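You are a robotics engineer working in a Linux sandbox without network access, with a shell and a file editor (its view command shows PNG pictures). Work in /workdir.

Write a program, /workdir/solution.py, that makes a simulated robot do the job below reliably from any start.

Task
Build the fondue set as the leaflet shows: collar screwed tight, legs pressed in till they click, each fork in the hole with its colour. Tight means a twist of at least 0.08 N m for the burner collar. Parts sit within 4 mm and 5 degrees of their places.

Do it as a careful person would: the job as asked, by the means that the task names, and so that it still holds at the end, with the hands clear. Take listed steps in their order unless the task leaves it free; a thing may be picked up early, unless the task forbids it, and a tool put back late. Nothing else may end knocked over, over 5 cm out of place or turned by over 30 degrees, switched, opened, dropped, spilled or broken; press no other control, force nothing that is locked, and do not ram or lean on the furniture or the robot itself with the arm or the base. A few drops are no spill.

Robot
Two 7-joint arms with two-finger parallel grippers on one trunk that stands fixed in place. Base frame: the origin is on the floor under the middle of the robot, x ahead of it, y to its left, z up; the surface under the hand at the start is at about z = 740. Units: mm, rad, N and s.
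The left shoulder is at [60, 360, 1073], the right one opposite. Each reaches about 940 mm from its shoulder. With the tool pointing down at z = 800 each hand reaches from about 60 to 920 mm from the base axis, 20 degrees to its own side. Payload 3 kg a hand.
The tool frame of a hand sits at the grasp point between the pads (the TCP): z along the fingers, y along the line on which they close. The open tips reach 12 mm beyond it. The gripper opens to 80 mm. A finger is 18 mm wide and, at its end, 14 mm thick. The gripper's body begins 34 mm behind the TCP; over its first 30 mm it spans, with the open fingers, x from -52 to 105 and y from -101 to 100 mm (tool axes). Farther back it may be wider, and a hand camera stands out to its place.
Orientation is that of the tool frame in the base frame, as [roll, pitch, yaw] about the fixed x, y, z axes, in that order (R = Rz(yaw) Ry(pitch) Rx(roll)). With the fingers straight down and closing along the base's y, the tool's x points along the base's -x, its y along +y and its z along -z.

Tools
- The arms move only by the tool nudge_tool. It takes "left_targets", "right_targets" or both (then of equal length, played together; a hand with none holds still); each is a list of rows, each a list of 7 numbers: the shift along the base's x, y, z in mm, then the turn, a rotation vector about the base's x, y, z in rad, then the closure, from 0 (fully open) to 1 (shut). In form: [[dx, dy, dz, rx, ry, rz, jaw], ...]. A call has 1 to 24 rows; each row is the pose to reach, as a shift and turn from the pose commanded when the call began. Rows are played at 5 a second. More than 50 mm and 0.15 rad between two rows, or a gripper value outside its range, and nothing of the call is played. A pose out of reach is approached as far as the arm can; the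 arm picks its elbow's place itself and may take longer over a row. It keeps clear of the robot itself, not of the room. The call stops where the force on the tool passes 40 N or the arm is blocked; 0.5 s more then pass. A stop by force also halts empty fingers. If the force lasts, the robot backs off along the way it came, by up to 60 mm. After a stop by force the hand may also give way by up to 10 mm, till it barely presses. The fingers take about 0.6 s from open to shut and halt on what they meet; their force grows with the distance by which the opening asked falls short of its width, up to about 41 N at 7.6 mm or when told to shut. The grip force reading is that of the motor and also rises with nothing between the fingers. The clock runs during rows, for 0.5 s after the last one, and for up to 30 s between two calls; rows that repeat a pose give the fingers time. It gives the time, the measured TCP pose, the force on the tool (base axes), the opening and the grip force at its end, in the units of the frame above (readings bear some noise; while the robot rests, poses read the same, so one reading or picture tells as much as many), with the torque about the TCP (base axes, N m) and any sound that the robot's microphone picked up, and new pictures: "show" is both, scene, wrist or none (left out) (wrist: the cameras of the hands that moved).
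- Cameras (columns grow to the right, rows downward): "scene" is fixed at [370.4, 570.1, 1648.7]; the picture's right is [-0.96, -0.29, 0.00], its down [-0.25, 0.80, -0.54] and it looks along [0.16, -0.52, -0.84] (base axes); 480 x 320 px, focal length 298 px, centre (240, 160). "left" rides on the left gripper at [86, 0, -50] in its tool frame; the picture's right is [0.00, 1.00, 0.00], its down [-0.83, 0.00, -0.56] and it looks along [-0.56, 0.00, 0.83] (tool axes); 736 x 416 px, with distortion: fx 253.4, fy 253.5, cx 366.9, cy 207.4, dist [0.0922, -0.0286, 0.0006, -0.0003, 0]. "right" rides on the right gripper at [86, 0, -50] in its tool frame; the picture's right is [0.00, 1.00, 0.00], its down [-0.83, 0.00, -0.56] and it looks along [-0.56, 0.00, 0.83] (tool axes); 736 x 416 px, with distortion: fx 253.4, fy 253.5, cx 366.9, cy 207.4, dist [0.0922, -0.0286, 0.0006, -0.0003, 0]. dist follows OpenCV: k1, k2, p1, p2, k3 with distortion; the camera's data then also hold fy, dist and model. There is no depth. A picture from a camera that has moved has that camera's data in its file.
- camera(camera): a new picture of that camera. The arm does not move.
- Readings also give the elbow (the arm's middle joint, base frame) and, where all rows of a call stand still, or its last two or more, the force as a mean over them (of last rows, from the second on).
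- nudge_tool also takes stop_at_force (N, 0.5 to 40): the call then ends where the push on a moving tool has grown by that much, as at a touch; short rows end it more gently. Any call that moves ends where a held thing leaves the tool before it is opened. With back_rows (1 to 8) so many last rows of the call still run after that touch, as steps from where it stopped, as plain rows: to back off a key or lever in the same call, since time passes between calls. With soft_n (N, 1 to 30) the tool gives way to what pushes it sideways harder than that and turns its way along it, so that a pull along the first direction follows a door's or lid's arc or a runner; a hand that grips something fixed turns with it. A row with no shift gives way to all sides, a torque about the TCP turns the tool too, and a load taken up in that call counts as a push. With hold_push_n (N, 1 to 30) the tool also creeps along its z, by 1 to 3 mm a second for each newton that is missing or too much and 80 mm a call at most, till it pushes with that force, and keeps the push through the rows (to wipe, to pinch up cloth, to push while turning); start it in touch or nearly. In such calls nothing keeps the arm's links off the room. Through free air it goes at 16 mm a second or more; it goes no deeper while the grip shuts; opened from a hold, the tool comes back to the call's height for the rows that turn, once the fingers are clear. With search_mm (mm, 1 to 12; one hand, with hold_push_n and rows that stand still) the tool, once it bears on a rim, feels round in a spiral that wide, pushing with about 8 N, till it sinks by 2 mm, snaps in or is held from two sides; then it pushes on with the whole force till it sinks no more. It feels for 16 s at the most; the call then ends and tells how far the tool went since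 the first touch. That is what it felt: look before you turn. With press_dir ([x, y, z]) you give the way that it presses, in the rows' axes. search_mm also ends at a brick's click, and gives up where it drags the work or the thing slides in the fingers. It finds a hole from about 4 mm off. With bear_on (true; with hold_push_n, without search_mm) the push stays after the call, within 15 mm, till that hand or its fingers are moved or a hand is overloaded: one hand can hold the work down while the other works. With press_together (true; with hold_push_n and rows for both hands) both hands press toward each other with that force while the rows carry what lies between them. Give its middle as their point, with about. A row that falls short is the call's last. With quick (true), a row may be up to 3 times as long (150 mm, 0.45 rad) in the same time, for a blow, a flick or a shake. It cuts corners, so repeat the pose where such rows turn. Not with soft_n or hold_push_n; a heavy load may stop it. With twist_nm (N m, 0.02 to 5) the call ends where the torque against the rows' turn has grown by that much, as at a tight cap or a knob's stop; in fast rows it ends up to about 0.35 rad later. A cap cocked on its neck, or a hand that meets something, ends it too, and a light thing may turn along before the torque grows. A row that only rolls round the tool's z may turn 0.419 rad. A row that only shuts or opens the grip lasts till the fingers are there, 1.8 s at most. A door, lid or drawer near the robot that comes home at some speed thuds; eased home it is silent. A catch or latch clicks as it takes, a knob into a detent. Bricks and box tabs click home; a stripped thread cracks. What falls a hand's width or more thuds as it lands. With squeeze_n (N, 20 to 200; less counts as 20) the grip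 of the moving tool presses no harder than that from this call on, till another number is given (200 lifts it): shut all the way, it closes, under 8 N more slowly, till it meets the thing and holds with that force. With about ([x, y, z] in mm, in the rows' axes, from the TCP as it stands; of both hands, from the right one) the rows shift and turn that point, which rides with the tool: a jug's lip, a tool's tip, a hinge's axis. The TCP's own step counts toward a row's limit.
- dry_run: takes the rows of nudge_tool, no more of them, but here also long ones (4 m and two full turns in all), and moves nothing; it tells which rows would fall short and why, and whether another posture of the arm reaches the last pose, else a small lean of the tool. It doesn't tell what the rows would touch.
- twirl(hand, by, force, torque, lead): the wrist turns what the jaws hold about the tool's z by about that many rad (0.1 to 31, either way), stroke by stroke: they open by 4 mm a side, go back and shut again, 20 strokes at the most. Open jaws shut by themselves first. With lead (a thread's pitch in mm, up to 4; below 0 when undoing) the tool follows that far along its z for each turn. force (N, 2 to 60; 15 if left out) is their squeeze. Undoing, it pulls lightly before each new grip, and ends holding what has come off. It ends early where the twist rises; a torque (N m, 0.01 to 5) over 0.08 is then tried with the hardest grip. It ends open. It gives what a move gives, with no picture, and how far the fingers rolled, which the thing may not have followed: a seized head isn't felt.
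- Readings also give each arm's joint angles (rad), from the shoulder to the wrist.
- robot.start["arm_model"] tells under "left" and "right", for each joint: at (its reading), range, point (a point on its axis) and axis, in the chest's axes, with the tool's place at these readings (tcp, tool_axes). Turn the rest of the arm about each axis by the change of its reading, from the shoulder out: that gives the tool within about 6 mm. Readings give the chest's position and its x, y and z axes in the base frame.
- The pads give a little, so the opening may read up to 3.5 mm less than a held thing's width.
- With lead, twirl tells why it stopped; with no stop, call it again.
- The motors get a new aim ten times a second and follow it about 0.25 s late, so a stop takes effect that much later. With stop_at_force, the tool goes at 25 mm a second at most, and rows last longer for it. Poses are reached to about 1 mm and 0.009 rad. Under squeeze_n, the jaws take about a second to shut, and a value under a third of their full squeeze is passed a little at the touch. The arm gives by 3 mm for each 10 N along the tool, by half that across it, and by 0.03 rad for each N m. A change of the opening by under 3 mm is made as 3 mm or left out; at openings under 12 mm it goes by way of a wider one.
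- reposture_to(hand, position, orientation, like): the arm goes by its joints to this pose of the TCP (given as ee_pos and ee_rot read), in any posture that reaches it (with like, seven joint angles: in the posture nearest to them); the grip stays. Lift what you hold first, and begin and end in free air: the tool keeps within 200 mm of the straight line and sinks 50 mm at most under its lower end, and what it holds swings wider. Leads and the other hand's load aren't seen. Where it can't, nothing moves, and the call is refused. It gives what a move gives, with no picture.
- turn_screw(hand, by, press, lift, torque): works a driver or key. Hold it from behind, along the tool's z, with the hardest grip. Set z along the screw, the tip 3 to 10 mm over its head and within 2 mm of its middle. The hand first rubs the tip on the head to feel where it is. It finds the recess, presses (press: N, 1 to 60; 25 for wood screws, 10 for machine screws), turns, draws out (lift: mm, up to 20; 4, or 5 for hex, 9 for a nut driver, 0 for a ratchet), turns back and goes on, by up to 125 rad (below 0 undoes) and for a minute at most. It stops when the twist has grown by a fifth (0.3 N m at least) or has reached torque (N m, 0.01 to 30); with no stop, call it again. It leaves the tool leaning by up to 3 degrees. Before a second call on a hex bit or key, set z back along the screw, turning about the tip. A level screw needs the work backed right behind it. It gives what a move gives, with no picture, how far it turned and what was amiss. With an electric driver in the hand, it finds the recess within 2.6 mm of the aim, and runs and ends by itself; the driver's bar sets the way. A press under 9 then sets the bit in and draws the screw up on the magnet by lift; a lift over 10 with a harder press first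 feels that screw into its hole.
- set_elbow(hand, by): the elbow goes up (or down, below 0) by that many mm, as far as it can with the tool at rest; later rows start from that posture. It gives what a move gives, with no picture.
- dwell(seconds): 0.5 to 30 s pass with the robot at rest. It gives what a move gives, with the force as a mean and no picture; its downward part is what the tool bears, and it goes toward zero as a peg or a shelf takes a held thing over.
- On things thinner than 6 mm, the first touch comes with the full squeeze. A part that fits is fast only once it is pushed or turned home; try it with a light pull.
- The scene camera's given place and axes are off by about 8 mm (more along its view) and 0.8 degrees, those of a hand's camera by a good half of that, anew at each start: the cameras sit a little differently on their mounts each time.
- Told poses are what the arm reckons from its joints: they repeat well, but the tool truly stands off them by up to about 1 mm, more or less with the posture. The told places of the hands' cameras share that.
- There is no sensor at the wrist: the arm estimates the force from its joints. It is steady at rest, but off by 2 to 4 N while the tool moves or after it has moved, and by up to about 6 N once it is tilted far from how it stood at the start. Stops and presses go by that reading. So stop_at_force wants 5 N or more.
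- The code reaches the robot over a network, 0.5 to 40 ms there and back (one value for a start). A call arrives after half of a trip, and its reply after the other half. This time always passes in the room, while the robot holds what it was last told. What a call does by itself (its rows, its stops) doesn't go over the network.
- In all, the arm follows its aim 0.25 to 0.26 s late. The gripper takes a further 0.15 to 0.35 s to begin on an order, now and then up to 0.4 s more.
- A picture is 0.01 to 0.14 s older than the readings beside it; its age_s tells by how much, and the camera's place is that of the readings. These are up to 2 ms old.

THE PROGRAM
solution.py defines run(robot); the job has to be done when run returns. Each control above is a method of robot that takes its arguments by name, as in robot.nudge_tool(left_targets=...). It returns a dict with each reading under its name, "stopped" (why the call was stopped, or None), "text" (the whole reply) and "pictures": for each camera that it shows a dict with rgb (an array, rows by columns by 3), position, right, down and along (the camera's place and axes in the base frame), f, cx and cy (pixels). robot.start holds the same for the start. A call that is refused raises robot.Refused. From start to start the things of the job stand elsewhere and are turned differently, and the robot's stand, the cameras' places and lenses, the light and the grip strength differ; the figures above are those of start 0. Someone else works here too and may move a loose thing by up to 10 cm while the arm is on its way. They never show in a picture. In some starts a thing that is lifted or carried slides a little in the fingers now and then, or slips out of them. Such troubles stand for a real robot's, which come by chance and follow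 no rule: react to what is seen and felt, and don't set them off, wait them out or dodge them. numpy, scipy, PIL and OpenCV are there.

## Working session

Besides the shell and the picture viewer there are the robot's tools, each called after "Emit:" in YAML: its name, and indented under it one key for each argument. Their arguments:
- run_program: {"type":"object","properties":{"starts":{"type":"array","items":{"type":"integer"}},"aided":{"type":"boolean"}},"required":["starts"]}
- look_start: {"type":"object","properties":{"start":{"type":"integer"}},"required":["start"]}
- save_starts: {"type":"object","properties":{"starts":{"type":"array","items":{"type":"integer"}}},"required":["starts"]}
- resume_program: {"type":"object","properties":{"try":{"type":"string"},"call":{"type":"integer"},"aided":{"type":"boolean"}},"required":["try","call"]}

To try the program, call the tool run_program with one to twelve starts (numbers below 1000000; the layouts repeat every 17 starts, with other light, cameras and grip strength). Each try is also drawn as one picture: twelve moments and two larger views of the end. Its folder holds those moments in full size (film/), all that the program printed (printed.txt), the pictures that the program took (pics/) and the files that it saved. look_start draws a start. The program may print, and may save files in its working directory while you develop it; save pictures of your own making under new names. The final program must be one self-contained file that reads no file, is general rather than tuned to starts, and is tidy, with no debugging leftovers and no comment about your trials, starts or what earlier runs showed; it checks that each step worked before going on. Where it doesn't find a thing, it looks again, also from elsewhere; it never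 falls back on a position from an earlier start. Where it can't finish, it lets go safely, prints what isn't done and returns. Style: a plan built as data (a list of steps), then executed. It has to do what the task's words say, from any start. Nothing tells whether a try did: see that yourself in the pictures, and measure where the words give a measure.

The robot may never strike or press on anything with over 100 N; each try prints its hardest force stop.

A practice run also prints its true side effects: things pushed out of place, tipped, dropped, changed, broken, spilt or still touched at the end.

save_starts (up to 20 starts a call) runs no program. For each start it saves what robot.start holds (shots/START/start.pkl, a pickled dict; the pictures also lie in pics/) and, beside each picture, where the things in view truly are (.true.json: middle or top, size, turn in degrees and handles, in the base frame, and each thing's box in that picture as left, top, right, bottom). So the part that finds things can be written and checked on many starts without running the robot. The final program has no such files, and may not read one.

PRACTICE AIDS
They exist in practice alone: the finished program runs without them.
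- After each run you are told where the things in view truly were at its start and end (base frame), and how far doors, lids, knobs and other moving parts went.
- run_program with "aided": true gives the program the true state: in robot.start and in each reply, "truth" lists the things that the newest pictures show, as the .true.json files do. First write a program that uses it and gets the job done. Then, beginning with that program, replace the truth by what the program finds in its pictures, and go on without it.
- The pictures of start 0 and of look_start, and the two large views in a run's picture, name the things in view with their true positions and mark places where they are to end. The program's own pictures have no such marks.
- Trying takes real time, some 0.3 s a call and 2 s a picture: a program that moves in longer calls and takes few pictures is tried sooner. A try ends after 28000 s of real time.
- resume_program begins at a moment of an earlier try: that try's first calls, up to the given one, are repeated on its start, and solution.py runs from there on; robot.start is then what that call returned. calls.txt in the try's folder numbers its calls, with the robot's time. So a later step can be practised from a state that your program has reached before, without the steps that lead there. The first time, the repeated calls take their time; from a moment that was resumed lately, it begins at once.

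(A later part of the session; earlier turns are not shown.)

```bash
cd /workdir; cat src/70_job.py; cat dev/x_corner.py; cat dev/build.sh
```

```text
# ------------------------------------------------------------------------------------------ assembly

@dataclass(eq=False)
class Fitting:
    """Where a part belongs and how it gets there."""
    kind: Kind
    seat: np.ndarray                # the part's place in the board's frame
    entry: float                    # how far above that it is clear of what takes it
    base: tuple = (BOARD,)          # the parts on which it is lined up
    stops: tuple = (-4, 3)          # between which heights above its seat it comes to rest if it has gone in
    fasten: callable = None
    leans: bool = False             # its hole leaves it so much play that it does not stay upright
    limits: tuple = (3, 0.06)       # how far it may be off, sideways and in angle

    def goal(self, scene):
        return scene.board.pose @ self.seat

    def occupant(self, scene):
        return next((thing for thing in scene.built(self.kind) if length(spot(thing.seat) - spot(self.seat)) < 1), None)

    def miss(self, scene, pose):
        """How far a pose is from the seat: sideways, in height and in angle."""
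        off, folds = inverse(self.goal(scene)) @ pose, self.kind.folds
        yaw = np.angle(np.exp(1j * folds * heading(off))) / folds if folds and not self.fasten else 0
        return length(spot(off)[:2]), spot(off)[2], np.hypot(lean(off), yaw)

    def accepts(self, scene, pose):
        sideways, height, angle = self.miss(scene, pose)
        return sideways < self.limits[0] and abs(height) < 3 + 2 * self.leans and angle < self.limits[1]


def gauge_base(scene, fitting, views):
    """A guess about the board's pose, as told by the parts on which the fitting builds."""
    board, parts = scene.board, scene.built(*fitting.base)
    edges = [np.c_[apply(part.seat, part.kind.edges[:, :3]), rotate(part.seat, part.kind.edges[:, 3:6]),
                   rotate(part.seat, part.kind.edges[:, 6:9]), part.kind.edges[:, 9:]] for part in parts]
    base = Kind("base", np.concatenate([apply(part.seat, part.kind.skin) for part in parts]), edges,
                [(colour, apply(part.seat, points)) for part in parts for colour, points in part.kind.swatches])
    track(scene, board, views[:1], 2)
    guess = scene.fit(views, Guess(base, board.pose, (1.5, 1.5, 0.7, 0.003, 0.003, 0.01)), *parts)
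    if guess.refuted(LIKELY):
        guess.change[:] = 0
        if len(views) > 2 and track(scene, board, views, least=LIKELY).refuted(LIKELY - 0.1 * board.doubts):
            board.lost, board.doubts = True, board.doubts + 1
            raise Trouble("the board is not where it was")
    return guess


def line_up(scene, arm, fitting, seat, helpings):
    """Brings the held thing just over its seat by eye; returns the seat's pose.

    The other hand lends so many views, and more where the thing or its base is hard to make out.
    """
    thing, helper, goal, views = arm.held, scene.partner(arm), scene.board.pose @ seat, []
    for _ in range(5):
        views = [scene.look(arm)] + [scene.look(helper) for _ in views[1:2]]
        with suppress(Refusal):
            while len(views) <= helpings:
                views.append(look_at(scene, helper, spot(raised(goal, fitting.entry + 12)), views[-1:]))
        for view in views[1:]:
            view.slack = 3 * view.slack
        held, base = gauge_grip(scene, arm, views), gauge_base(scene, fitting, views)
        if held.refuted(LIKELY + 0.08 * (len(views) == 2)) or base.refuted(LIKELY):
            if helpings < 2:
                helpings += 1
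                continue
        elif len(views) > 1:
            adjust(views, [held, base], (1.8, 1.3, 1.0))
            arm.finds_held_at(held.best)
        goal = base.best @ seat
        off = inverse(raised(goal, fitting.entry + 7)) @ thing.pose
        if length(spot(off) * (1, 1, 0.5)) < 2.5 and lean(off) < 0.03:
            break
        arm.move(raised(goal @ arm.grip, fitting.entry + 7), 10)
    return goal


TAPS = np.r_[[np.zeros(3)], hoop(1.0, 0, 5), hoop(1.9, 0, 8)][:, :2]       # where the way in is felt for


FOOT_ASIDE, FORK_LEAN, CORNER_DIR = 1.1, 0.021, [unit(X + Y)]


def way_down(scene, fitting, goal):
    """The poses of a thing in short steps from over its seat to under it.

    A fork leans the least in its hole if its foot stands toward the side to which it falls, so it gets a slight
    shift and slant that way. It must not bear on the hole's wall yet: that would rock the rail and the other forks.
    """
    heights, aside = np.arange(fitting.entry + 1.5, -13, -2.5), rotate(scene.board.pose, CORNER_DIR[0])
    shares = fitting.leans * np.interp(heights, (12, 36), (1, 0))
    feet = spot(goal) + np.outer(heights, Z) + np.outer(shares, FOOT_ASIDE * aside)
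    return shift(*feet.T) @ turn(FORK_LEAN * np.cross(Z, aside), shares) @ shift(*-spot(goal)) @ goal


def insert(scene, arm, fitting):
    """Lines the held thing up over its seat and lowers it by feel; returns the seat, turned as the thing is."""
    thing, (lowest, highest) = arm.held, fitting.stops
    seat = inverse(scene.board.pose) @ bring_over(scene, arm, fitting.goal(scene), fitting.entry + 45)
    for attempt in range(3):
        goal = line_up(scene, arm, fitting, seat, min(thing.kind.awkward + attempt, 2))
        for x, y in TAPS if attempt else TAPS[:6]:
            arm.move(shift(x, y, fitting.entry + 4) @ goal @ arm.grip, 5)
            arm.play(way_down(scene, fitting, shift(x, y) @ goal) @ arm.grip, stop_at_force=7)
            height = spot(thing.pose)[2] - spot(goal)[2]
            if lowest < height < highest:
                return seat
            arm.move(raised(arm.pose, max(fitting.entry + 4 - height, 4)), 8)
            if height <= lowest:
                break
    regain(scene, keep_hold=False)
    raise Trouble("it does not go in")


def screw_tight(arm):
    """Screws the collar down till the twist stops it twice running."""
    collar, arm.held, stops = arm.held, None, 0
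    try:
        for _ in range(5):
            reply = arm.call("twirl", hand=arm.name, by=22, force=20, torque=0.15, lead=3)
            stops = stops + 1 if "twist at the wrist rose" in reply["text"] else 0
            if stops == 2:
                return
        raise Trouble("it does not get tight")
    finally:
        arm.held, arm.jaw = collar, 1 - arm.opening / FULL_OPENING


def press_home(arm):
    """Presses a leg down till it clicks; without a click, a light pull tells whether it is fast."""
    def clicked():
        return "snap" in arm.sounds or "click" in arm.sounds

    arm.stay(8, hold_push_n=30, press_dir=[0, 0, -1])
    if not clicked():
        arm.feel(raised(arm.pose, -26), 38, 2)
    arm.ease_off()
    if not clicked():
        start = arm.pose
        fast = arm.feel(raised(start, 7), 6, 1)
        arm.feel(start, 6, 2)
        if not fast:
            raise Trouble("it does not click")


def spun_pose(scene, thing, views):
    """The thing's pose, turned about its axis to where its handle shows."""
    poses = thing.pose @ turn(Z, np.linspace(-0.6, 0.6, 61))
    scene.expose(views, thing)
    return poses[np.argmax(likeness(views, thing.kind, poses, close=True) * fairness(views, thing, poses))]


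def confirm(scene, fitting, thing, views):
    """Checks by eye that a thing sits in its place; where the views leave doubt, it adds some from other sides."""
    for extra in range(4):
        if len(views) > fitting.leans:
            track(scene, scene.board, views, 2)
            if fitting.leans:
                guess = Guess(thing.kind, thing.pose, (1, 1, 1.5, 0.06, 0.06, 0.01), frame=raised(thing.pose, fitting.entry / 2))
            else:
                pose = spun_pose(scene, thing, views) if thing.kind is POT else thing.pose
                guess = Guess(thing.kind, pose, (2, 2, 2, 0.03, 0.03, 0.16 if fitting.fasten else 0.05))
            present = (scene.fit(views, guess, thing).merit or 0) > PRESENT - 0.03 * extra
            if present and fitting.accepts(scene, guess.best):
                return scene.set_seat(thing, thing.seat @ turn(Z, guess.change[5]))
        if extra < 3:
            views = views[-2:] + [look_at(scene, nearest_arm(scene, thing.centre), thing.centre, views[-1:] * extra, (200, 260, 330))]
    scene.set_seat(thing, None)
    thing.pose, thing.lost = guess.best, not present
    raise Trouble("it does not sit right")


def fetch(scene, thing, goal):
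    """Takes a thing up with a grip that suits its goal, by way of the table if need be; returns the arm."""
    for arm in scene.arms:
        if arm.held is thing:
            return arm
    for _ in range(6):
        try:
            (hold, stop), fallen = plan_carry(scene, thing, goal), False
        except Trouble:
            (hold, stop), fallen = plan_rescue(scene, thing), True
        pick(scene, thing, hold)
        if stop is None:
            return hold.arm
        set_down(scene, hold.arm, stop)
        if fallen:
            find_again(scene, thing)
    raise Trouble("no grip suits its place")


def grip_in_place(scene, thing):
    """Grips a thing where it stands; returns the arm."""
    hold = best_of(map(cheapest, stances(scene, thing, thing.pose)))
    if not hold:
        raise Trouble("no hand can take it")
    take_hold(scene, thing, hold)
    return hold.arm


def put_in(scene, thing, fitting):
    """Builds one thing in and checks it. What stands in its place already is at most gripped anew, to be fastened."""
    sideways, height, angle = fitting.miss(scene, thing.pose)
    if thing.seat is not None or not fitting.fasten and fitting.accepts(scene, thing.pose):
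        scene.set_seat(thing, fitting.seat)
        return confirm(scene, fitting, thing, [])
    if fitting.fasten and sideways < 3 and height < fitting.stops[1] and angle < 0.08:
        arm, seat = grip_in_place(scene, thing), fitting.seat
    else:
        arm = fetch(scene, thing, fitting.goal(scene))
        seat = insert(scene, arm, fitting)
    try:
        if fitting.fasten:
            if min(length(spot(grip.pose) - spot(arm.grip)) for grip in GRIPS[thing.kind] if not grip.cost) > 8:
                raise Trouble("it needs a better grip")
            park(scene, scene.partner(arm))
            fitting.fasten(arm)
        scene.set_seat(thing, seat)
    finally:
        if arm.held:
            let_go(scene, arm)
    confirm(scene, fitting, thing, [scene.look(arm)])


def nearest(things, kind, goal):
    return min((thing for thing in things if thing.kind is kind and thing.seat is None), key=lambda thing: length(thing.centre - spot(goal)))


def build_in(scene, fittings):
    """Builds in the parts of one step; one that fails is tried again after the others."""
    for last_turn in (len(fittings) == 1, True):
        for fitting in fittings:
            if not fitting.occupant(scene):
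                with suppress(*[Trouble] * (not last_turn)):
                    persist(scene, put_in, nearest(scene.things, fitting.kind, fitting.goal(scene)), fitting)


def move_closer(scene, thing, goal, built):
    """Moves a thing to where it can still be fetched once the built things stand."""
    hold, stop = plan_carry(scene, thing, goal, built)
    if stop is not None:
        pick(scene, thing, hold)
        set_down(scene, hold.arm, stop)


def bring_near(scene, fittings):
    """Moves those parts of the coming steps to the front that the stand and the pot would bar the way to."""
    later = list(scene.things)
    for fitting in fittings:
        goal = fitting.goal(scene)
        thing = nearest(later, fitting.kind, goal)
        later.remove(thing)
        if fitting.kind in (BOWL, RAIL):
            with suppress(Trouble):
                persist(scene, move_closer, thing, goal, later, attempts=4)
        later.append(Thing(fitting.kind, goal, fitting.seat))


def look_over(sights, scene, fittings):
    """Checks once more, looking at some points over the board, parts that only lie in their places; puts right what has come out."""
    views = []
    for point in apply(scene.board.pose, sights):
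        for _ in range(2):
            with suppress(Trouble):
                views.append(look_at(scene, nearest_arm(scene, point), point, views[-1:], (260, 330, 400)))
    for fitting in fittings:
        with suppress(Trouble):
            confirm(scene, fitting, fitting.occupant(scene), views)
    build_in(scene, fittings)


# ---------------------------------------------------------------------------------------------- plan

@dataclass
class Step:
    title: str
    action: callable
    fittings: list = ()


LID = [Fitting(SNUFFER, shift(z=28.5), 7, (COLLAR,))]
LEGS = [Fitting(LEG, shift(x, y, -10), 10, stops=(-4, 5.5), fasten=press_home) for x, y in SOCKETS]
POT_RING = [Fitting(RING, shift(z=85), 12, (LEG,))]
CHEESE_POT = [Fitting(POT, shift(z=94.7) @ turn(Z, np.radians(-20)), 10, (RING,), (-9, 6))]
BOWLS = [Fitting(BOWL, shift(x, -135, -RECESS_DEPTH), 12) for x in (0, 66, -66)]
FORK_RAIL = [Fitting(RAIL, shift(y=145), 16)]
FORK_SET = [Fitting(FORKS[colour], shift(x, 145, 0), 45, (RAIL,), (-11, 18), leans=True, limits=(5, 0.15))
            for colour, x in reversed(RAIL_HOLES.items())]

PLAN = [
    Step("find the parts", lambda scene, _: survey(scene)),
    Step("set the burner bowl into the board", build_in, [Fitting(BURNER, shift(z=-RECESS_DEPTH), 12)]),
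    Step("put the fuel cup into the burner bowl", build_in, [Fitting(CUP, shift(z=-8), 22, (BURNER,))]),
    Step("screw the collar tight", build_in, [Fitting(COLLAR, shift(z=9.5), 16, (BURNER, CUP), (3, 9), screw_tight)]),
    Step("put the snuffer on", build_in, LID),
    Step("bring far parts within reach", bring_near, LEGS + POT_RING + CHEESE_POT + BOWLS + FORK_RAIL),
    Step("press the legs in", build_in, LEGS),
    Step("see that the snuffer still sits", partial(look_over, [(0, 0, 40)]), LID),
    Step("lay the ring on the legs", build_in, POT_RING),
    Step("set the pot on the middle of the ring", build_in, [replace(CHEESE_POT[0], limits=(2.5, 0.05))]),
    Step("set the pickle bowls into the board", build_in, BOWLS),
    Step("set the fork rail on its pins", build_in, FORK_RAIL),
    Step("stand each fork in the hole of its colour", build_in, FORK_SET),
    Step("look the set over", partial(look_over, [(0, 145, 90), (0, -100, 40)]), CHEESE_POT + BOWLS + FORK_RAIL + FORK_SET),
]


def withdraw(scene):
    """Leaves the hands empty and clear of the work."""
    for arm in scene.arms:
        with suppress(Trouble):
            if arm.held:
                put_aside(scene, arm)
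            abandon(scene, arm)
            lift_clear(scene, arm)
    for arm in scene.arms:
        with suppress(Trouble):
            park(scene, arm)


def run(robot):
    scene = Scene(robot)
    for index, step in enumerate(PLAN):
        try:
            step.action(scene, step.fittings)
        except Exception as trouble:        # whatever it was, the hands still have to let go and get clear
            print(f"Stopped, because {trouble}. Not done:", "; ".join(step.title for step in PLAN[index:]))
            break
    else:
        print("The fondue set is built.")
    withdraw(scene)
VARS = [(45, 1.1, .021), (135, 1.1, .021), (135, 0.6, .028), (45, 1.7, .016)]
def dev_run(robot):
    global FORK_LEAN, FOOT_ASIDE
    k = int(abs(robot.start['left_ee_pos'][0] + robot.start['right_ee_pos'][1]) * 10) % 4
    d, FOOT_ASIDE, FORK_LEAN = VARS[k]; CORNER_DIR[0] = rotate(turn(Z, np.radians(d)), X); say('!! VAR', VARS[k])
    sc = Scene(robot); survey(sc)
    build_in(sc, FORK_RAIL)
    build_in(sc, FORK_SET)
    p = apply(sc.board.pose, [(0, 145, 120)])[0]
    arm = nearest_arm(sc, p); look_at(sc, arm, p, (), (300, 360))
#!/bin/bash
# usage: build.sh [extra dev files...]
cd /workdir; cat src/*.py "$@" > solution.py; python3 -m py_compile solution.py && wc -l solution.py
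```

```bash
cd /workdir; cat src/00_head.py src/10_parts.py src/30_arm.py
```

```text
"""Builds the fondue set in the order of its leaflet.

The hand cameras are calibrated on the board, every part is found by matching a model of its edges
and colours, and PLAN (at the end of the file) is then worked off step by step.
Lengths are in mm, angles in rad, forces in N. A pose is a 4 x 4 matrix.
"""
from contextlib import contextmanager, suppress
from dataclasses import dataclass, field, replace
from functools import cached_property, partial
from itertools import product

import cv2
import numpy as np
from scipy.spatial import cKDTree
from scipy.spatial.transform import Rotation

X, Y, Z = np.eye(3)


class Trouble(Exception):
    """An action did not come out as it should."""


class Missing(Trouble):
    """A part is nowhere to be seen; trying again is of no use."""


class Refusal(Trouble):
    """Something could not be done, but nothing has come to harm."""


# ------------------------------------------------------------------------------------------ geometry

def shift(x=0.0, y=0.0, z=0.0):
    """Translation; the arguments may be arrays, which gives a stack of poses."""
    offset = np.stack(np.broadcast_arrays(x, y, z), -1)
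    pose = np.tile(np.eye(4), offset.shape[:-1] + (1, 1))
    pose[..., :3, 3] = offset
    return pose


def turn(axis, angle=1.0):
    """Rotation by the vector axis * angle; an array of angles gives a stack of poses."""
    vector = np.asarray(angle, float)[..., None] * np.asarray(axis, float)
    pose = np.tile(np.eye(4), vector.shape[:-1] + (1, 1))
    pose[..., :3, :3] = Rotation.from_rotvec(vector.reshape(-1, 3)).as_matrix().reshape(vector.shape + (3,))
    return pose


def inverse(pose):
    return np.linalg.inv(pose)


def apply(pose, points):
    return rotate(pose, points) + pose[..., None, :3, 3]


def rotate(pose, vectors):
    return np.asarray(vectors) @ np.swapaxes(pose[..., :3, :3], -1, -2)


def spot(pose):
    return pose[..., :3, 3]


def length(vectors):
    return np.linalg.norm(vectors, axis=-1)


def unit(vectors):
    return vectors / np.maximum(length(vectors), 1e-9)[..., None]


def turn_between(start, end):
    """Rotation vector, in base axes, that takes one orientation to the other."""
    return Rotation.from_matrix(end[..., :3, :3] @ np.swapaxes(start[..., :3, :3], -1, -2)).as_rotvec()


def heading(pose):
    """The turn about the vertical that is left of a pose once its lean is taken out."""
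    return np.arctan2(pose[..., 1, 0] - pose[..., 0, 1], pose[..., 0, 0] + pose[..., 1, 1])


def lean(pose):
    return np.arccos(np.clip(pose[..., 2, 2], -1, 1))


def raised(pose, height):
    return shift(z=height) @ pose


def swung(pose, rotation, pivot):
    """The pose turned about a point by a rotation vector in base axes."""
    return shift(*pivot) @ turn(rotation) @ shift(*-pivot) @ pose


def spread_over(start, end, gap):
    return np.linspace(start, end, max(2, int(np.ceil(np.max(length(np.atleast_1d(np.subtract(end, start)))) / gap)) + 1))


def box_skin(low, high, gap=5.0):
    """Points on the surface of a box."""
    grid = np.stack(np.meshgrid(*(spread_over(a, b, gap) for a, b in zip(low, high))), -1).reshape(-1, 3)
    return grid[(np.isclose(grid, low) | np.isclose(grid, high)).any(1)]


def hoop(radius, z, count, x=0.0, y=0.0, first=0.0):
    angle = first + np.arange(count) * 2 * np.pi / count
    return np.c_[x + radius * np.cos(angle), y + radius * np.sin(angle), np.full(count, float(z))]


def lathe_skin(*profile, gap=5.0):
    """Points on the surface that a profile of (radius, z) corners sweeps about the z axis."""
    outline = np.concatenate([spread_over(a, b, gap) for a, b in zip(profile, profile[1:])])
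    return np.concatenate([hoop(r, z, int(2 * np.pi * r / gap) + 1) for r, z in outline])


DOWN = turn(Y, np.pi)


# --------------------------------------------------------------------------------------------- parts

WIRE = 2


def edge_rows(points, tangents, facing, limb, tone):
    """Edge points: place, direction, the way the face looks, a rod's radius, and which side is brighter.

    Seen from the camera, tone +1 means brighter on the right of the direction (outside a circle or rod),
    0 means either way, and WIRE stands for a rod so thin that it shows as a line.
    """
    count = len(points)
    return np.c_[points, np.broadcast_to(tangents, (count, 3)), np.broadcast_to(facing, (count, 3)),
                 np.full(count, float(limb)), np.full(count, float(tone))]


def circle(radius, z, x=0.0, y=0.0, tone=0, half=0, count=0):
    """A level circle seen from above, or only its near (half=1) or far (half=-1) half."""
    radial = hoop(1, 0, count or int(np.clip(radius * 1.5, 8, 48)))
    return edge_rows(radial * radius + (x, y, z), np.cross(Z, radial), half * radial if half else Z, 0, tone)


def line(start, end, tone=0, facing=Z, limb=0.0, gap=5.0):
    marks = spread_over(np.array(start, float), end, gap)
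    return edge_rows((marks[1:] + marks[:-1]) / 2, unit(marks[-1] - marks[0]), facing, limb, tone)


def rod(start, end, radius, tone=0, gap=5.0):
    """The two outlines of a cylinder, wherever they lie for the camera."""
    return np.r_[line(start, end, tone, 0, radius, gap), line(end, start, tone, 0, radius, gap)]


def post(radius, low, high, x=0.0, y=0.0, tone=0, gap=5.0):
    return rod((x, y, low), (x, y, high), radius, tone, gap)


def frame(x0, x1, y0, y1, z, tone=0, gap=8.0):
    corners = [(x0, y0, z), (x1, y0, z), (x1, y1, z), (x0, y1, z)]
    return np.concatenate([line(a, b, tone, gap=gap) for a, b in zip(corners, corners[1:] + corners[:1])])


def flanks(x, y, low, high, count=8):
    """The upright and lower edges of the four sides of a block."""
    corners, up = np.array([(-x, -y, low), (x, -y, low), (x, y, low), (-x, y, low)]), (high - low) * Z
    return np.concatenate([line(p, q, facing=unit(np.cross(b - a, Z)), gap=np.clip(length(q - p) / count, 5, 10))
                           for a, b in zip(corners, np.roll(corners, -1, 0)) for p, q in ((a, b), (a, a + up), (b, b + up))])


@dataclass(eq=False)
class Kind:
    """What a part looks like and how much room it takes, in its own frame."""
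    name: str
    skin: np.ndarray
    outlines: list = ()
    swatches: list = ()             # (colour, points); a part without a hub is searched for by the first point
    rest: np.ndarray = field(default_factory=shift)     # its pose when it is laid out on a top at z = 0
    folds: int = 1                  # it looks the same so many times in a turn; 0 if it is round
    swing: float = np.pi            # how far it may be turned either way
    hub: int = 0                    # so many of its first outlines are round about z; it is searched for by those
    awkward: bool = False           # it takes the other hand's camera to see how it lies in the fingers

    @cached_property
    def edges(self):
        return np.concatenate(self.outlines).astype(np.float32)

    @cached_property
    def middle(self):
        return (self.skin.min(0) + self.skin.max(0)) / 2

    @cached_property
    def radius(self):
        return length(self.skin - self.middle).max()


TABLE_LEVEL = 740.0
BOARD_TOP = 25.5
RECESS_DEPTH = 12.0
SOCKETS = [(x, y) for x in (45.3, -45.3) for y in (45.3, -45.3)]
BOWL_RECESSES = [(x, -135.0) for x in (66.0, 0.0, -66.0)]
PINS = [(-58, 10.5), (-58, -10.5), (-88, 145), (88, 145)]
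RAIL_HOLES = dict(zip(("red", "yellow", "green", "blue", "white", "purple"), np.arange(-65.0, 66, 26)))
LYING = turn(Y, -np.pi / 2)

BOARD = Kind(
    "board",
    np.concatenate([box_skin((-105, -175, -BOARD_TOP), (105, 175, 0))]
                   + [lathe_skin((3, 0), (3, 16)) + (x, y, 0) for x, y in PINS]),
    [circle(27.2, 0, tone=1), frame(-105, 105, -175, 175, 0, gap=10), flanks(105, 175, -22.2, 0),
     np.concatenate([circle(25.2, 0, x, y, tone=1) for x, y in BOWL_RECESSES]),
     np.concatenate([circle(7.85, 0, x, y, tone=1) for x, y in SOCKETS]),
     np.concatenate([circle(4.0, 0, x, y, tone=1) for x, y in SOCKETS])],
    [("wood", [(x, y, 0) for y in (-165, 165, 0) for x in (-92, 92)]),
     ("table", [(x, y, -BOARD_TOP) for x, y in ((0, 205), (0, -205), (140, 100), (140, -100), (-130, 100), (-130, -100))])],
    shift(z=BOARD_TOP), hub=1)

BURNER = Kind(
    "burner bowl",
    np.concatenate([lathe_skin((0, 0), (26.4, 0), (26.4, 26)), box_skin((-62, -6, 13), (-26, 6, 16)),
                    box_skin((-85, -6.5, 13), (-62, 6.5, 26))]),
    [circle(26.3, 25.9), circle(23.4, 26, tone=1), post(26.3, 4, 24),
     line((-60, -6, 15.7), (-29, -6, 15.7), gap=4), line((-29, 6, 15.7), (-60, 6, 15.7), gap=4),
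     rod((-83, 0, 20), (-64, 0, 20), 6.9, tone=1, gap=3)],
    [("black", [(-73, 0, 24), (-79, 0, 24), (-67, 0, 24)]), ("light", [(-73, 22, 10), (-73, -22, 10), (-104, 0, 10)])], hub=2)

CUP = Kind(
    "fuel cup", lathe_skin((0, 0), (22, 0), (22, 33), (0, 33)),
    [circle(22, 33), circle(20.2, 33, tone=1), post(22, 4, 31)],
    [("blue", np.r_[[(0, 0, 33)], hoop(15, 33, 6)])], folds=0)

COLLAR = Kind(
    "burner collar", lathe_skin((30, 0), (30, 25), (12.5, 25)),
    [circle(29.3, 24.9), circle(12.8, 25, tone=1), post(29.7, 3, 12), post(29.4, 20, 24, gap=2),
     np.concatenate([circle(2.3, 25, x, y, tone=1)[::2] for x, y, _ in hoop(20.7, 0, 12)])],
    [("dim", [(0, 0, 25)]), ("light", hoop(16, 25, 4))], folds=12)

SNUFFER = Kind(
    "snuffer", lathe_skin((0, 0), (11, 0), (11, 6), (17.4, 6), (17.4, 9), (8.2, 9), (8.2, 26), (0, 26)),
    [circle(17.4, 8.9), circle(16.9, 5.9, half=1), post(8, 10, 23, tone=1, gap=2.5), circle(7.2, 8.9, tone=1, half=1),
     circle(7.8, 25.4, tone=1, half=-1)],
    [("black", np.r_[[(0, 0, 22)], hoop(4, 24, 3)]), ("light", hoop(28, 5, 6))], folds=0)

LEG = Kind(
    "stand leg", lathe_skin((0, 0), (3, 0), (3, 10), (6.2, 10), (6.2, 95), (3, 95), (3, 107), (0, 107)),
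    [post(6.2, 12, 93, tone=1), circle(6.0, 10, tone=1, half=1, count=18), circle(6.2, 95, tone=1, half=-1, count=18), post(3, 97, 106, gap=2)],
    [("black", [(0, 0, z) for z in (52, 20, 36, 68, 84)])], folds=0)

RING = Kind(
    "pot ring",
    np.concatenate([lathe_skin((45, 0), (76, 0), (76, 9), (45, 9), (45, 0))]
                   + [apply(turn(Z, k * np.pi / 2), box_skin((58, -6, 9), (66, 6, 17))) for k in range(4)]),
    [circle(75.7, 9, tone=1, half=-1), circle(75.6, 0, tone=1, half=1), circle(45.4, 8.7, tone=-1, half=1), circle(45, 0.8, tone=-1, half=-1),
     np.concatenate([circle(3.6, 9, x, y, tone=1) for x, y in SOCKETS])],
    [("black", hoop(60, 9, 8)), ("light", np.r_[hoop(25, 0, 3), hoop(95, 0, 4)])], folds=4, hub=4)

POT = Kind(
    "cheese pot",
    np.concatenate([lathe_skin((0, 0), (54, 0), (67, 25), (72, 71.5)),
                    apply(shift(72, 0, 55) @ turn(Y, 1.41), lathe_skin((10, 0), (10, 80), (0, 80)))]),
    [circle(71.8, 70.9, half=-1), circle(68.6, 71.4, tone=-1), post(70.9, 56, 68, gap=3), rod((84, 0, 57), (147, 0, 67.4), 10.4, tone=1, gap=4)],
    [("black", [(x, 0, 43 + x / 6) for x in (115, 95, 138)]), ("light", np.r_[[(115, 26, 60), (115, -26, 60)], hoop(40, 70, 5)])],
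    hub=2, awkward=True)

BOWL = Kind(
    "pickle bowl", lathe_skin((0, 0), (24, 0), (24, 12), (28, 24), (28, 42)),
    [circle(27.7, 41.3, half=-1), circle(24.9, 42, tone=1), circle(23.7, 0.7, half=1), post(27.4, 24, 40, gap=3), post(23.8, 2, 11, gap=3)],
    [("beige", np.r_[[(0, 0, 42)], hoop(14, 42, 5)])], folds=0)

RAIL = Kind(
    "fork rail", box_skin((-100, -22, 0), (100, 22, 45)),
    [frame(-100, 100, -22, 22, 45),
     np.concatenate([circle(6.0, 45, x, y) for x in RAIL_HOLES.values() for y in (-13.5, 13.5)]),
     np.concatenate([circle(3.8, 45, x, tone=1) for x in RAIL_HOLES.values()]),
     circle(3.3, 45, -88, tone=1), circle(5.3, 45, 88, tone=1), flanks(100, 22, 0, 45)],
    [(colour, [(x, -13.5, 45), (x, 13.5, 45)]) for colour, x in RAIL_HOLES.items()])


def fork(colour):
    swatches = [(colour, [(0, 0, z) for z in (200, 191, 209)]), ("black", [(0, 0, z) for z in (152, 128, 178)])]
    return Kind(
        colour + " fork", lathe_skin((3.5, 0), (3.5, 25), (1.5, 30), (1.5, 120), (6.5, 122), (6.5, 215), (0, 215)),
        [post(6.0, 128, 183, tone=1), post(6.15, 187, 213), circle(6.2, 185.1, half=1, count=14), circle(5.4, 214.6, half=-1, count=16),
         line((0, 0, 24), (0, 0, 116), WIRE, 0, gap=3.5), *(line((0, y, 2), (0, y, 18), WIRE, 0) for y in (-2.5, 2.5))],
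        swatches[::-1] if colour == "white" else swatches, shift(z=20) @ LYING, folds=0, awkward=True)


FORKS = {colour: fork(colour) for colour in RAIL_HOLES}

RODS = (LEG, *FORKS.values())


def tumbled(kind, foot, *rims):
    """A round part as it looks from the side and from below, where its foot and its rims, each (radius, z), show."""
    edges = kind.edges.copy()
    edges[(edges[:, :2] * edges[:, 6:8]).sum(1) < 0, 6:9] = Z
    sole = circle(*foot)
    sole[:, 6:9] = -Z
    return replace(kind, outlines=[edges, sole, *(circle(*rim, half=1) for rim in rims)], swatches=[("any", [kind.middle])], hub=0)


TUMBLED = {BURNER: tumbled(BURNER, (26.3, 0), (26.3, 0), (26.3, 26)), CUP: tumbled(CUP, (22, 0), (22, 0), (22, 33)),
           COLLAR: tumbled(COLLAR, (29.7, 0), (29.7, 0), (29.3, 25)), SNUFFER: tumbled(SNUFFER, (11, 0), (11, 0)),
           BOWL: tumbled(BOWL, (23.7, 0), (27.7, 41.3))}
# A fallen leg is told from shadows by its colour alone; its ends differ only in their pegs.
FALLEN = {**TUMBLED, LEG: replace(LEG, outlines=LEG.outlines[:3], swatches=[("soot", LEG.swatches[0][1])])}

LEAFLET = Kind(
    "leaflet", box_skin((0, -216, -3), (306, 216, 0), gap=7),
    [frame(0, 306, -216, 216, 0, gap=14), frame(13, 72, -178, -80, 0, tone=1, gap=6)],
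    [("wood", [(x, y, 0) for x in (20, 64) for y in (-105, -150)]), ("white", [(42, y, 0) for y in (-195, -62, 100)])],
    turn(Y, -np.pi / 3), swing=0.4)

BLOCK_HOLES = [shift(x, 0, 7) for x in (-54, -18, 18, 54)]
LEG_BLOCK = Kind("leg block", box_skin((-72, -22, 0), (72, 22, 17)))
FULL_BLOCK = Kind(
    "block of legs", LEG_BLOCK.skin,
    [frame(-72, 72, -22, 22, 17)] + [LEG.edges + np.r_[spot(hole), np.zeros(8)] for hole in BLOCK_HOLES],
    [("black", [(x, 0, z) for z in (80, 35) for x in (-18, 54, -54, 18)]), ("wood", [(x, y, 17) for x in (-36, 36) for y in (-15, 15)])],
    folds=2)

FORK_IN_RACK = shift(141, 0, 20) @ LYING
FORK_RACK = Kind("fork rack", np.concatenate([box_skin((-42, -105, 0), (88, 105, 6))]
                                             + [box_skin((x, -105, 6), (x + 10, 105, 21)) for x in (-42, 78)]))


# ---------------------------------------------------------------------------------------------- arms

FULL_OPENING, SHUT = 80.0, 1.2
TRUNK_FRONT = 200.0
GIVE = 0.5          # of the arm under a push, in mm for each N
FINGER = np.concatenate([box_skin((-9, 0, -6), (9, 14, 12), 3.6), box_skin((-10, 2, -34), (10, 14, -10), 5)])
FINGER[:, 1] *= 1 + (12 - FINGER[:, 2]) / 58
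PALM = np.concatenate([
    box_skin((-21, -101, -107), (21, 101, -34), 7), box_skin((-22, -95, -140), (22, 95, -107), 12),
    box_skin((-52, -16, -80), (-21, 16, -36), 6), box_skin((73, -15, -78), (107, 15, -48), 6),
    np.concatenate([box_skin((x, -5, -112 + x / 2), (x + 10, 5, -96 + x / 2)) for x in range(21, 72, 10)])])
# Balls that stand for the arm: a joint, how far back from it along the link, how far aside along its axis, the radius.
LINK_BALLS = np.array([
    (6, 50, 0, 47), (6, 100, 0, 48), (6, 145, 0, 48),
    (5, 0, 0, 56), (5, 0, 45, 56), (5, 0, 82, 53), (5, 60, 70, 52), (5, 120, 60, 52), (5, 180, 35, 58), (5, 240, 5, 60), (5, 300, 0, 60),
    (3, 0, -55, 60), (3, 0, 0, 60), (3, 0, 55, 60), (2, 20, 0, 62), (2, 110, 0, 62), (2, 200, 0, 62)])
LINK_RADII = LINK_BALLS[:, 3].astype(float)
BALL = unit(box_skin((-1, -1, -1), (1, 1, 1), 0.25))


def hand_skin(opening):
    finger = FINGER + (0, opening / 2, 0)
    return np.r_[finger, finger * (1, -1, 1), PALM]


class Arm:
    """One arm: its readings, its kinematics and the calls that move it."""

    def __init__(self, robot, name, readings):
        self.robot, self.name, self.readings = robot, name, readings
        model = robot.start["arm_model"][name]
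        chest = shift(*robot.start["chest position"])
        chest[:3, :3] = np.transpose(robot.start["chest axes"])
        self.points, self.axes = apply(chest, model["point"]), unit(rotate(chest, model["axis"]))
        self.zero, (self.low, self.high) = np.array(model["at"], float), np.transpose(model["range"])
        self.tool_at_zero = chest @ shift(*model["tcp"])
        self.tool_at_zero[:3, :3] = Rotation.from_matrix(chest[:3, :3] @ np.transpose(model["tool_axes"])).as_matrix()
        self.outward = np.sign(self.axes[6] @ self.tool_at_zero[:3, 2])      # the way in which the roll axes point
        self.shoulder = self.points[0]
        self.side = np.sign(self.shoulder[1])
        picture = robot.start["pictures"][name]
        camera = shift(*picture["position"])
        camera[:3, :3] = Rotation.from_matrix(np.transpose([picture[key] for key in ("right", "down", "along")])).as_matrix()
        self.mount = inverse(self.pose) @ camera
        self.jaw = 0.0
        self.held = self.grip = None        # the thing in the hand, and the tool's pose in that thing's frame
        self.span, self.sounds = 0.0, ""    # the opening with which it was gripped, and what has been heard since

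    def reading(self, key):
        return np.array(self.readings[f"{self.name}_{key}"], float)

    @property
    def pose(self):
        pose = shift(*self.reading("ee_pos"))
        pose[:3, :3] = Rotation.from_euler("xyz", self.reading("ee_rot")).as_matrix()
        return pose

    @property
    def joints(self):
        return self.reading("joint angles")

    @property
    def opening(self):
        return float(self.reading("opening"))

    def chain(self, joints):
        """For a stack of postures: a point on each joint's axis, the axes, and the tool's pose."""
        motion, points, axes = np.eye(4), [], []
        for point, axis, angles in zip(self.points, self.axes, (joints - self.zero).T):
            motion = motion @ shift(*point) @ turn(axis, angles) @ shift(*-point)
            points.append(apply(motion, [point])[:, 0])
            axes.append(rotate(motion, [axis])[:, 0])
        return np.stack(points, 1), np.stack(axes, 1), motion @ self.tool_at_zero

    def links(self, joints):
        """Centres of the balls (LINK_RADII) that stand for the arm behind the gripper."""
        points, axes, _ = self.chain(joints)
        joint, back, aside, _ = LINK_BALLS.T
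        return points[:, joint] - self.outward * back[:, None] * axes[:, joint - joint % 2] + aside[:, None] * axes[:, joint]

    def skin(self):
        balls = self.links(self.joints[None])[0, :, None] + LINK_RADII[:, None, None] * BALL
        return np.r_[apply(self.pose, hand_skin(self.opening)), balls.reshape(-1, 3)]

    def track(self, poses, joints, rounds=10):
        """Postures near the given ones for a stack of tool poses, and their leeway to the joints' limits (< 0: out of reach)."""
        low, high = np.maximum(self.low, [-9, -9, -9, 0.5, -9, -9, -9]), self.high
        for k in range(rounds):
            points, axes, tool = self.chain(joints)
            miss = np.c_[(spot(poses) - spot(tool)) / 300, turn_between(tool, poses)][..., None]
            jacobian = np.concatenate([np.cross(axes, spot(tool)[:, None] - points) / 300, axes], -1).swapaxes(1, 2)
            ease = 0.5 * (np.exp((low - joints) / 0.3) - np.exp((joints - high) / 0.3)) - joints * (0, 0, 0.25, 0, 0.02, 0, 0)
            ease = (np.clip(ease, -0.3, 0.3) * (k < rounds - 4))[..., None]
            gram = jacobian @ jacobian.swapaxes(1, 2) + 1e-3 * np.eye(6)
            step = (ease + jacobian.swapaxes(1, 2) @ np.linalg.solve(gram, miss - jacobian @ ease))[..., 0]
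            joints = np.clip(joints + step / np.maximum(1, length(step) / 0.6)[:, None], low - 0.3, high + 0.3)
        return joints, np.where(length(miss[..., 0]) < 0.01, np.minimum(joints - low, high - joints).min(1), -1)

    def solve(self, poses):
        """The easiest posture for each of a stack of tool poses, and its leeway."""
        away = spot(poses) - 150 * poses[:, :3, 2] - self.shoulder
        best, leeway = np.zeros((len(poses), 7)), np.full(len(poses), -2.0)
        for roll in (0.0, 1.5, -1.5):
            todo = np.flatnonzero((leeway < 0.3) & (length(away) < 825) & ((roll == 0) | (poses[:, 2, 2] > -0.9)))
            if not len(todo):
                continue
            joints = np.tile([0.0, 0.2, 0.0, 1.9, roll, 0.9, (self.low[6] + self.high[6]) / 2], (len(todo), 1))
            joints[:, 0] = np.arctan2(away[todo, 1], away[todo, 0]) * self.outward
            joints[:, 6] += heading(inverse(self.chain(joints)[2]) @ poses[todo]) * self.outward
            joints, found = self.track(poses[todo], joints, 20)
            better = found > leeway[todo] + 0.1
            best[todo[better]], leeway[todo[better]] = joints[better], found[better]
        return best, leeway

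    def finds_held_at(self, pose):
        self.held.pose, self.grip = pose, inverse(pose) @ self.pose

    def rows(self, poses, jaw=None):
        start = self.pose
        closure = np.full(len(poses), self.jaw if jaw is None else jaw)
        return np.c_[spot(poses) - spot(start), turn_between(start, poses), closure].tolist()

    def call(self, control, **arguments):
        try:
            reply = getattr(self.robot, control)(**arguments)
        except self.robot.Refused as refusal:
            raise Refusal(f"the {self.name} arm declined: {refusal}") from refusal
        self.readings.update(reply)
        self.sounds += str(reply.get("heard", ""))
        if self.held:
            self.held.pose = self.pose @ inverse(self.grip)
            if "left the tool" in reply["text"]:
                self.stay(5)        # the fingers may catch it again
            if self.jaw == 1 and self.opening < max(self.span - 4, SHUT):
                self.held.lost, self.held = True, None
                raise Trouble("it slipped out of the fingers")
        if "leant on" in reply["text"]:
            raise Trouble(f"the {self.name} arm touched something")
        return reply

    def play(self, poses, **options):
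        """Moves through the poses, one row each unless that is too long; returns the reply of the last call made."""
        poses = np.concatenate([glide(start, end, 46, eased=False) for start, end in zip([self.pose, *poses], poses)])
        for some in np.array_split(poses, -(-len(poses) // 21)):
            reply = self.call("nudge_tool", **{f"{self.name}_targets": self.rows(some)}, **options)
            if reply["stopped"] or length(spot(self.pose) - spot(some[-1])) > 15:
                break
        return reply

    def is_at(self, pose, mm, rad):
        return length(spot(self.pose) - spot(pose)) < mm and length(turn_between(self.pose, pose)) < rad

    def reaches(self, poses, mm, rad):
        """Moves through free air; tells whether the hand has come that close to the last pose."""
        stopped = self.play(poses)["stopped"]
        if stopped:
            raise Trouble(f"the {self.name} arm was stopped: {stopped}")
        return self.is_at(poses[-1], mm, rad)

    def move(self, goal, pace=25.0):
        """Moves along a straight line and makes sure that the hand has arrived."""
        if not any(self.reaches(np.r_[glide(self.pose, goal, pace), [goal]], mm, rad) for mm, rad in ((2.5, 0.025), (6, 0.05))):
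            raise Trouble(f"the {self.name} arm fell short")

    def feel(self, goal, force=8.0, pace=4.0):
        """Moves slowly toward the goal; tells whether something was met."""
        return bool(self.play(glide(self.pose, goal, pace, eased=False), stop_at_force=force)["stopped"])

    def stay(self, rows, **options):
        return self.call("nudge_tool", **{f"{self.name}_targets": [[0, 0, 0, 0, 0, 0, self.jaw]] * rows}, **options)

    def ease_off(self):
        """Takes back a downward push."""
        for _ in range(3):
            push = self.reading("ft_force")[2]
            if push > 4:
                self.play(raised(self.pose, GIVE * push * np.array([0.5, 1, 1])))

    def set_opening(self, opening, **options):
        self.jaw = float(np.clip(1 - opening / FULL_OPENING, 0, 1))
        return self.stay(3, **options)

    def take_posture(self, joints):
        """Moves the elbow while the tool stays about where it is; the arm may decline."""
        with suppress(Refusal):
            self.call("reposture_to", hand=self.name, position=self.reading("ee_pos").tolist(),
                      orientation=self.reading("ee_rot").tolist(), like=joints.tolist())


def paced(distance, angle, pace, eased=True):
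    """Shares of a way, one for each row, such that no row is longer than pace."""
    count = int(np.ceil(max(distance / pace, angle / (0.003 * max(pace, 20)), 1e-3))) + 2 * eased
    middles = np.arange(count) + 0.5
    steps = np.minimum(1, np.minimum(middles, count - middles) / 2) if eased else np.ones(count)
    return np.cumsum(steps) / steps.sum()


def glide(start, goal, pace, eased=True):
    """Rows along the straight line between two poses."""
    offset, rotation = spot(goal) - spot(start), turn_between(start, goal)
    shares = paced(length(offset), length(rotation), pace, eased)
    return shift(*(spot(start) + shares[:, None] * offset).T) @ turn(rotation, shares) @ shift(*-spot(start)) @ start
```

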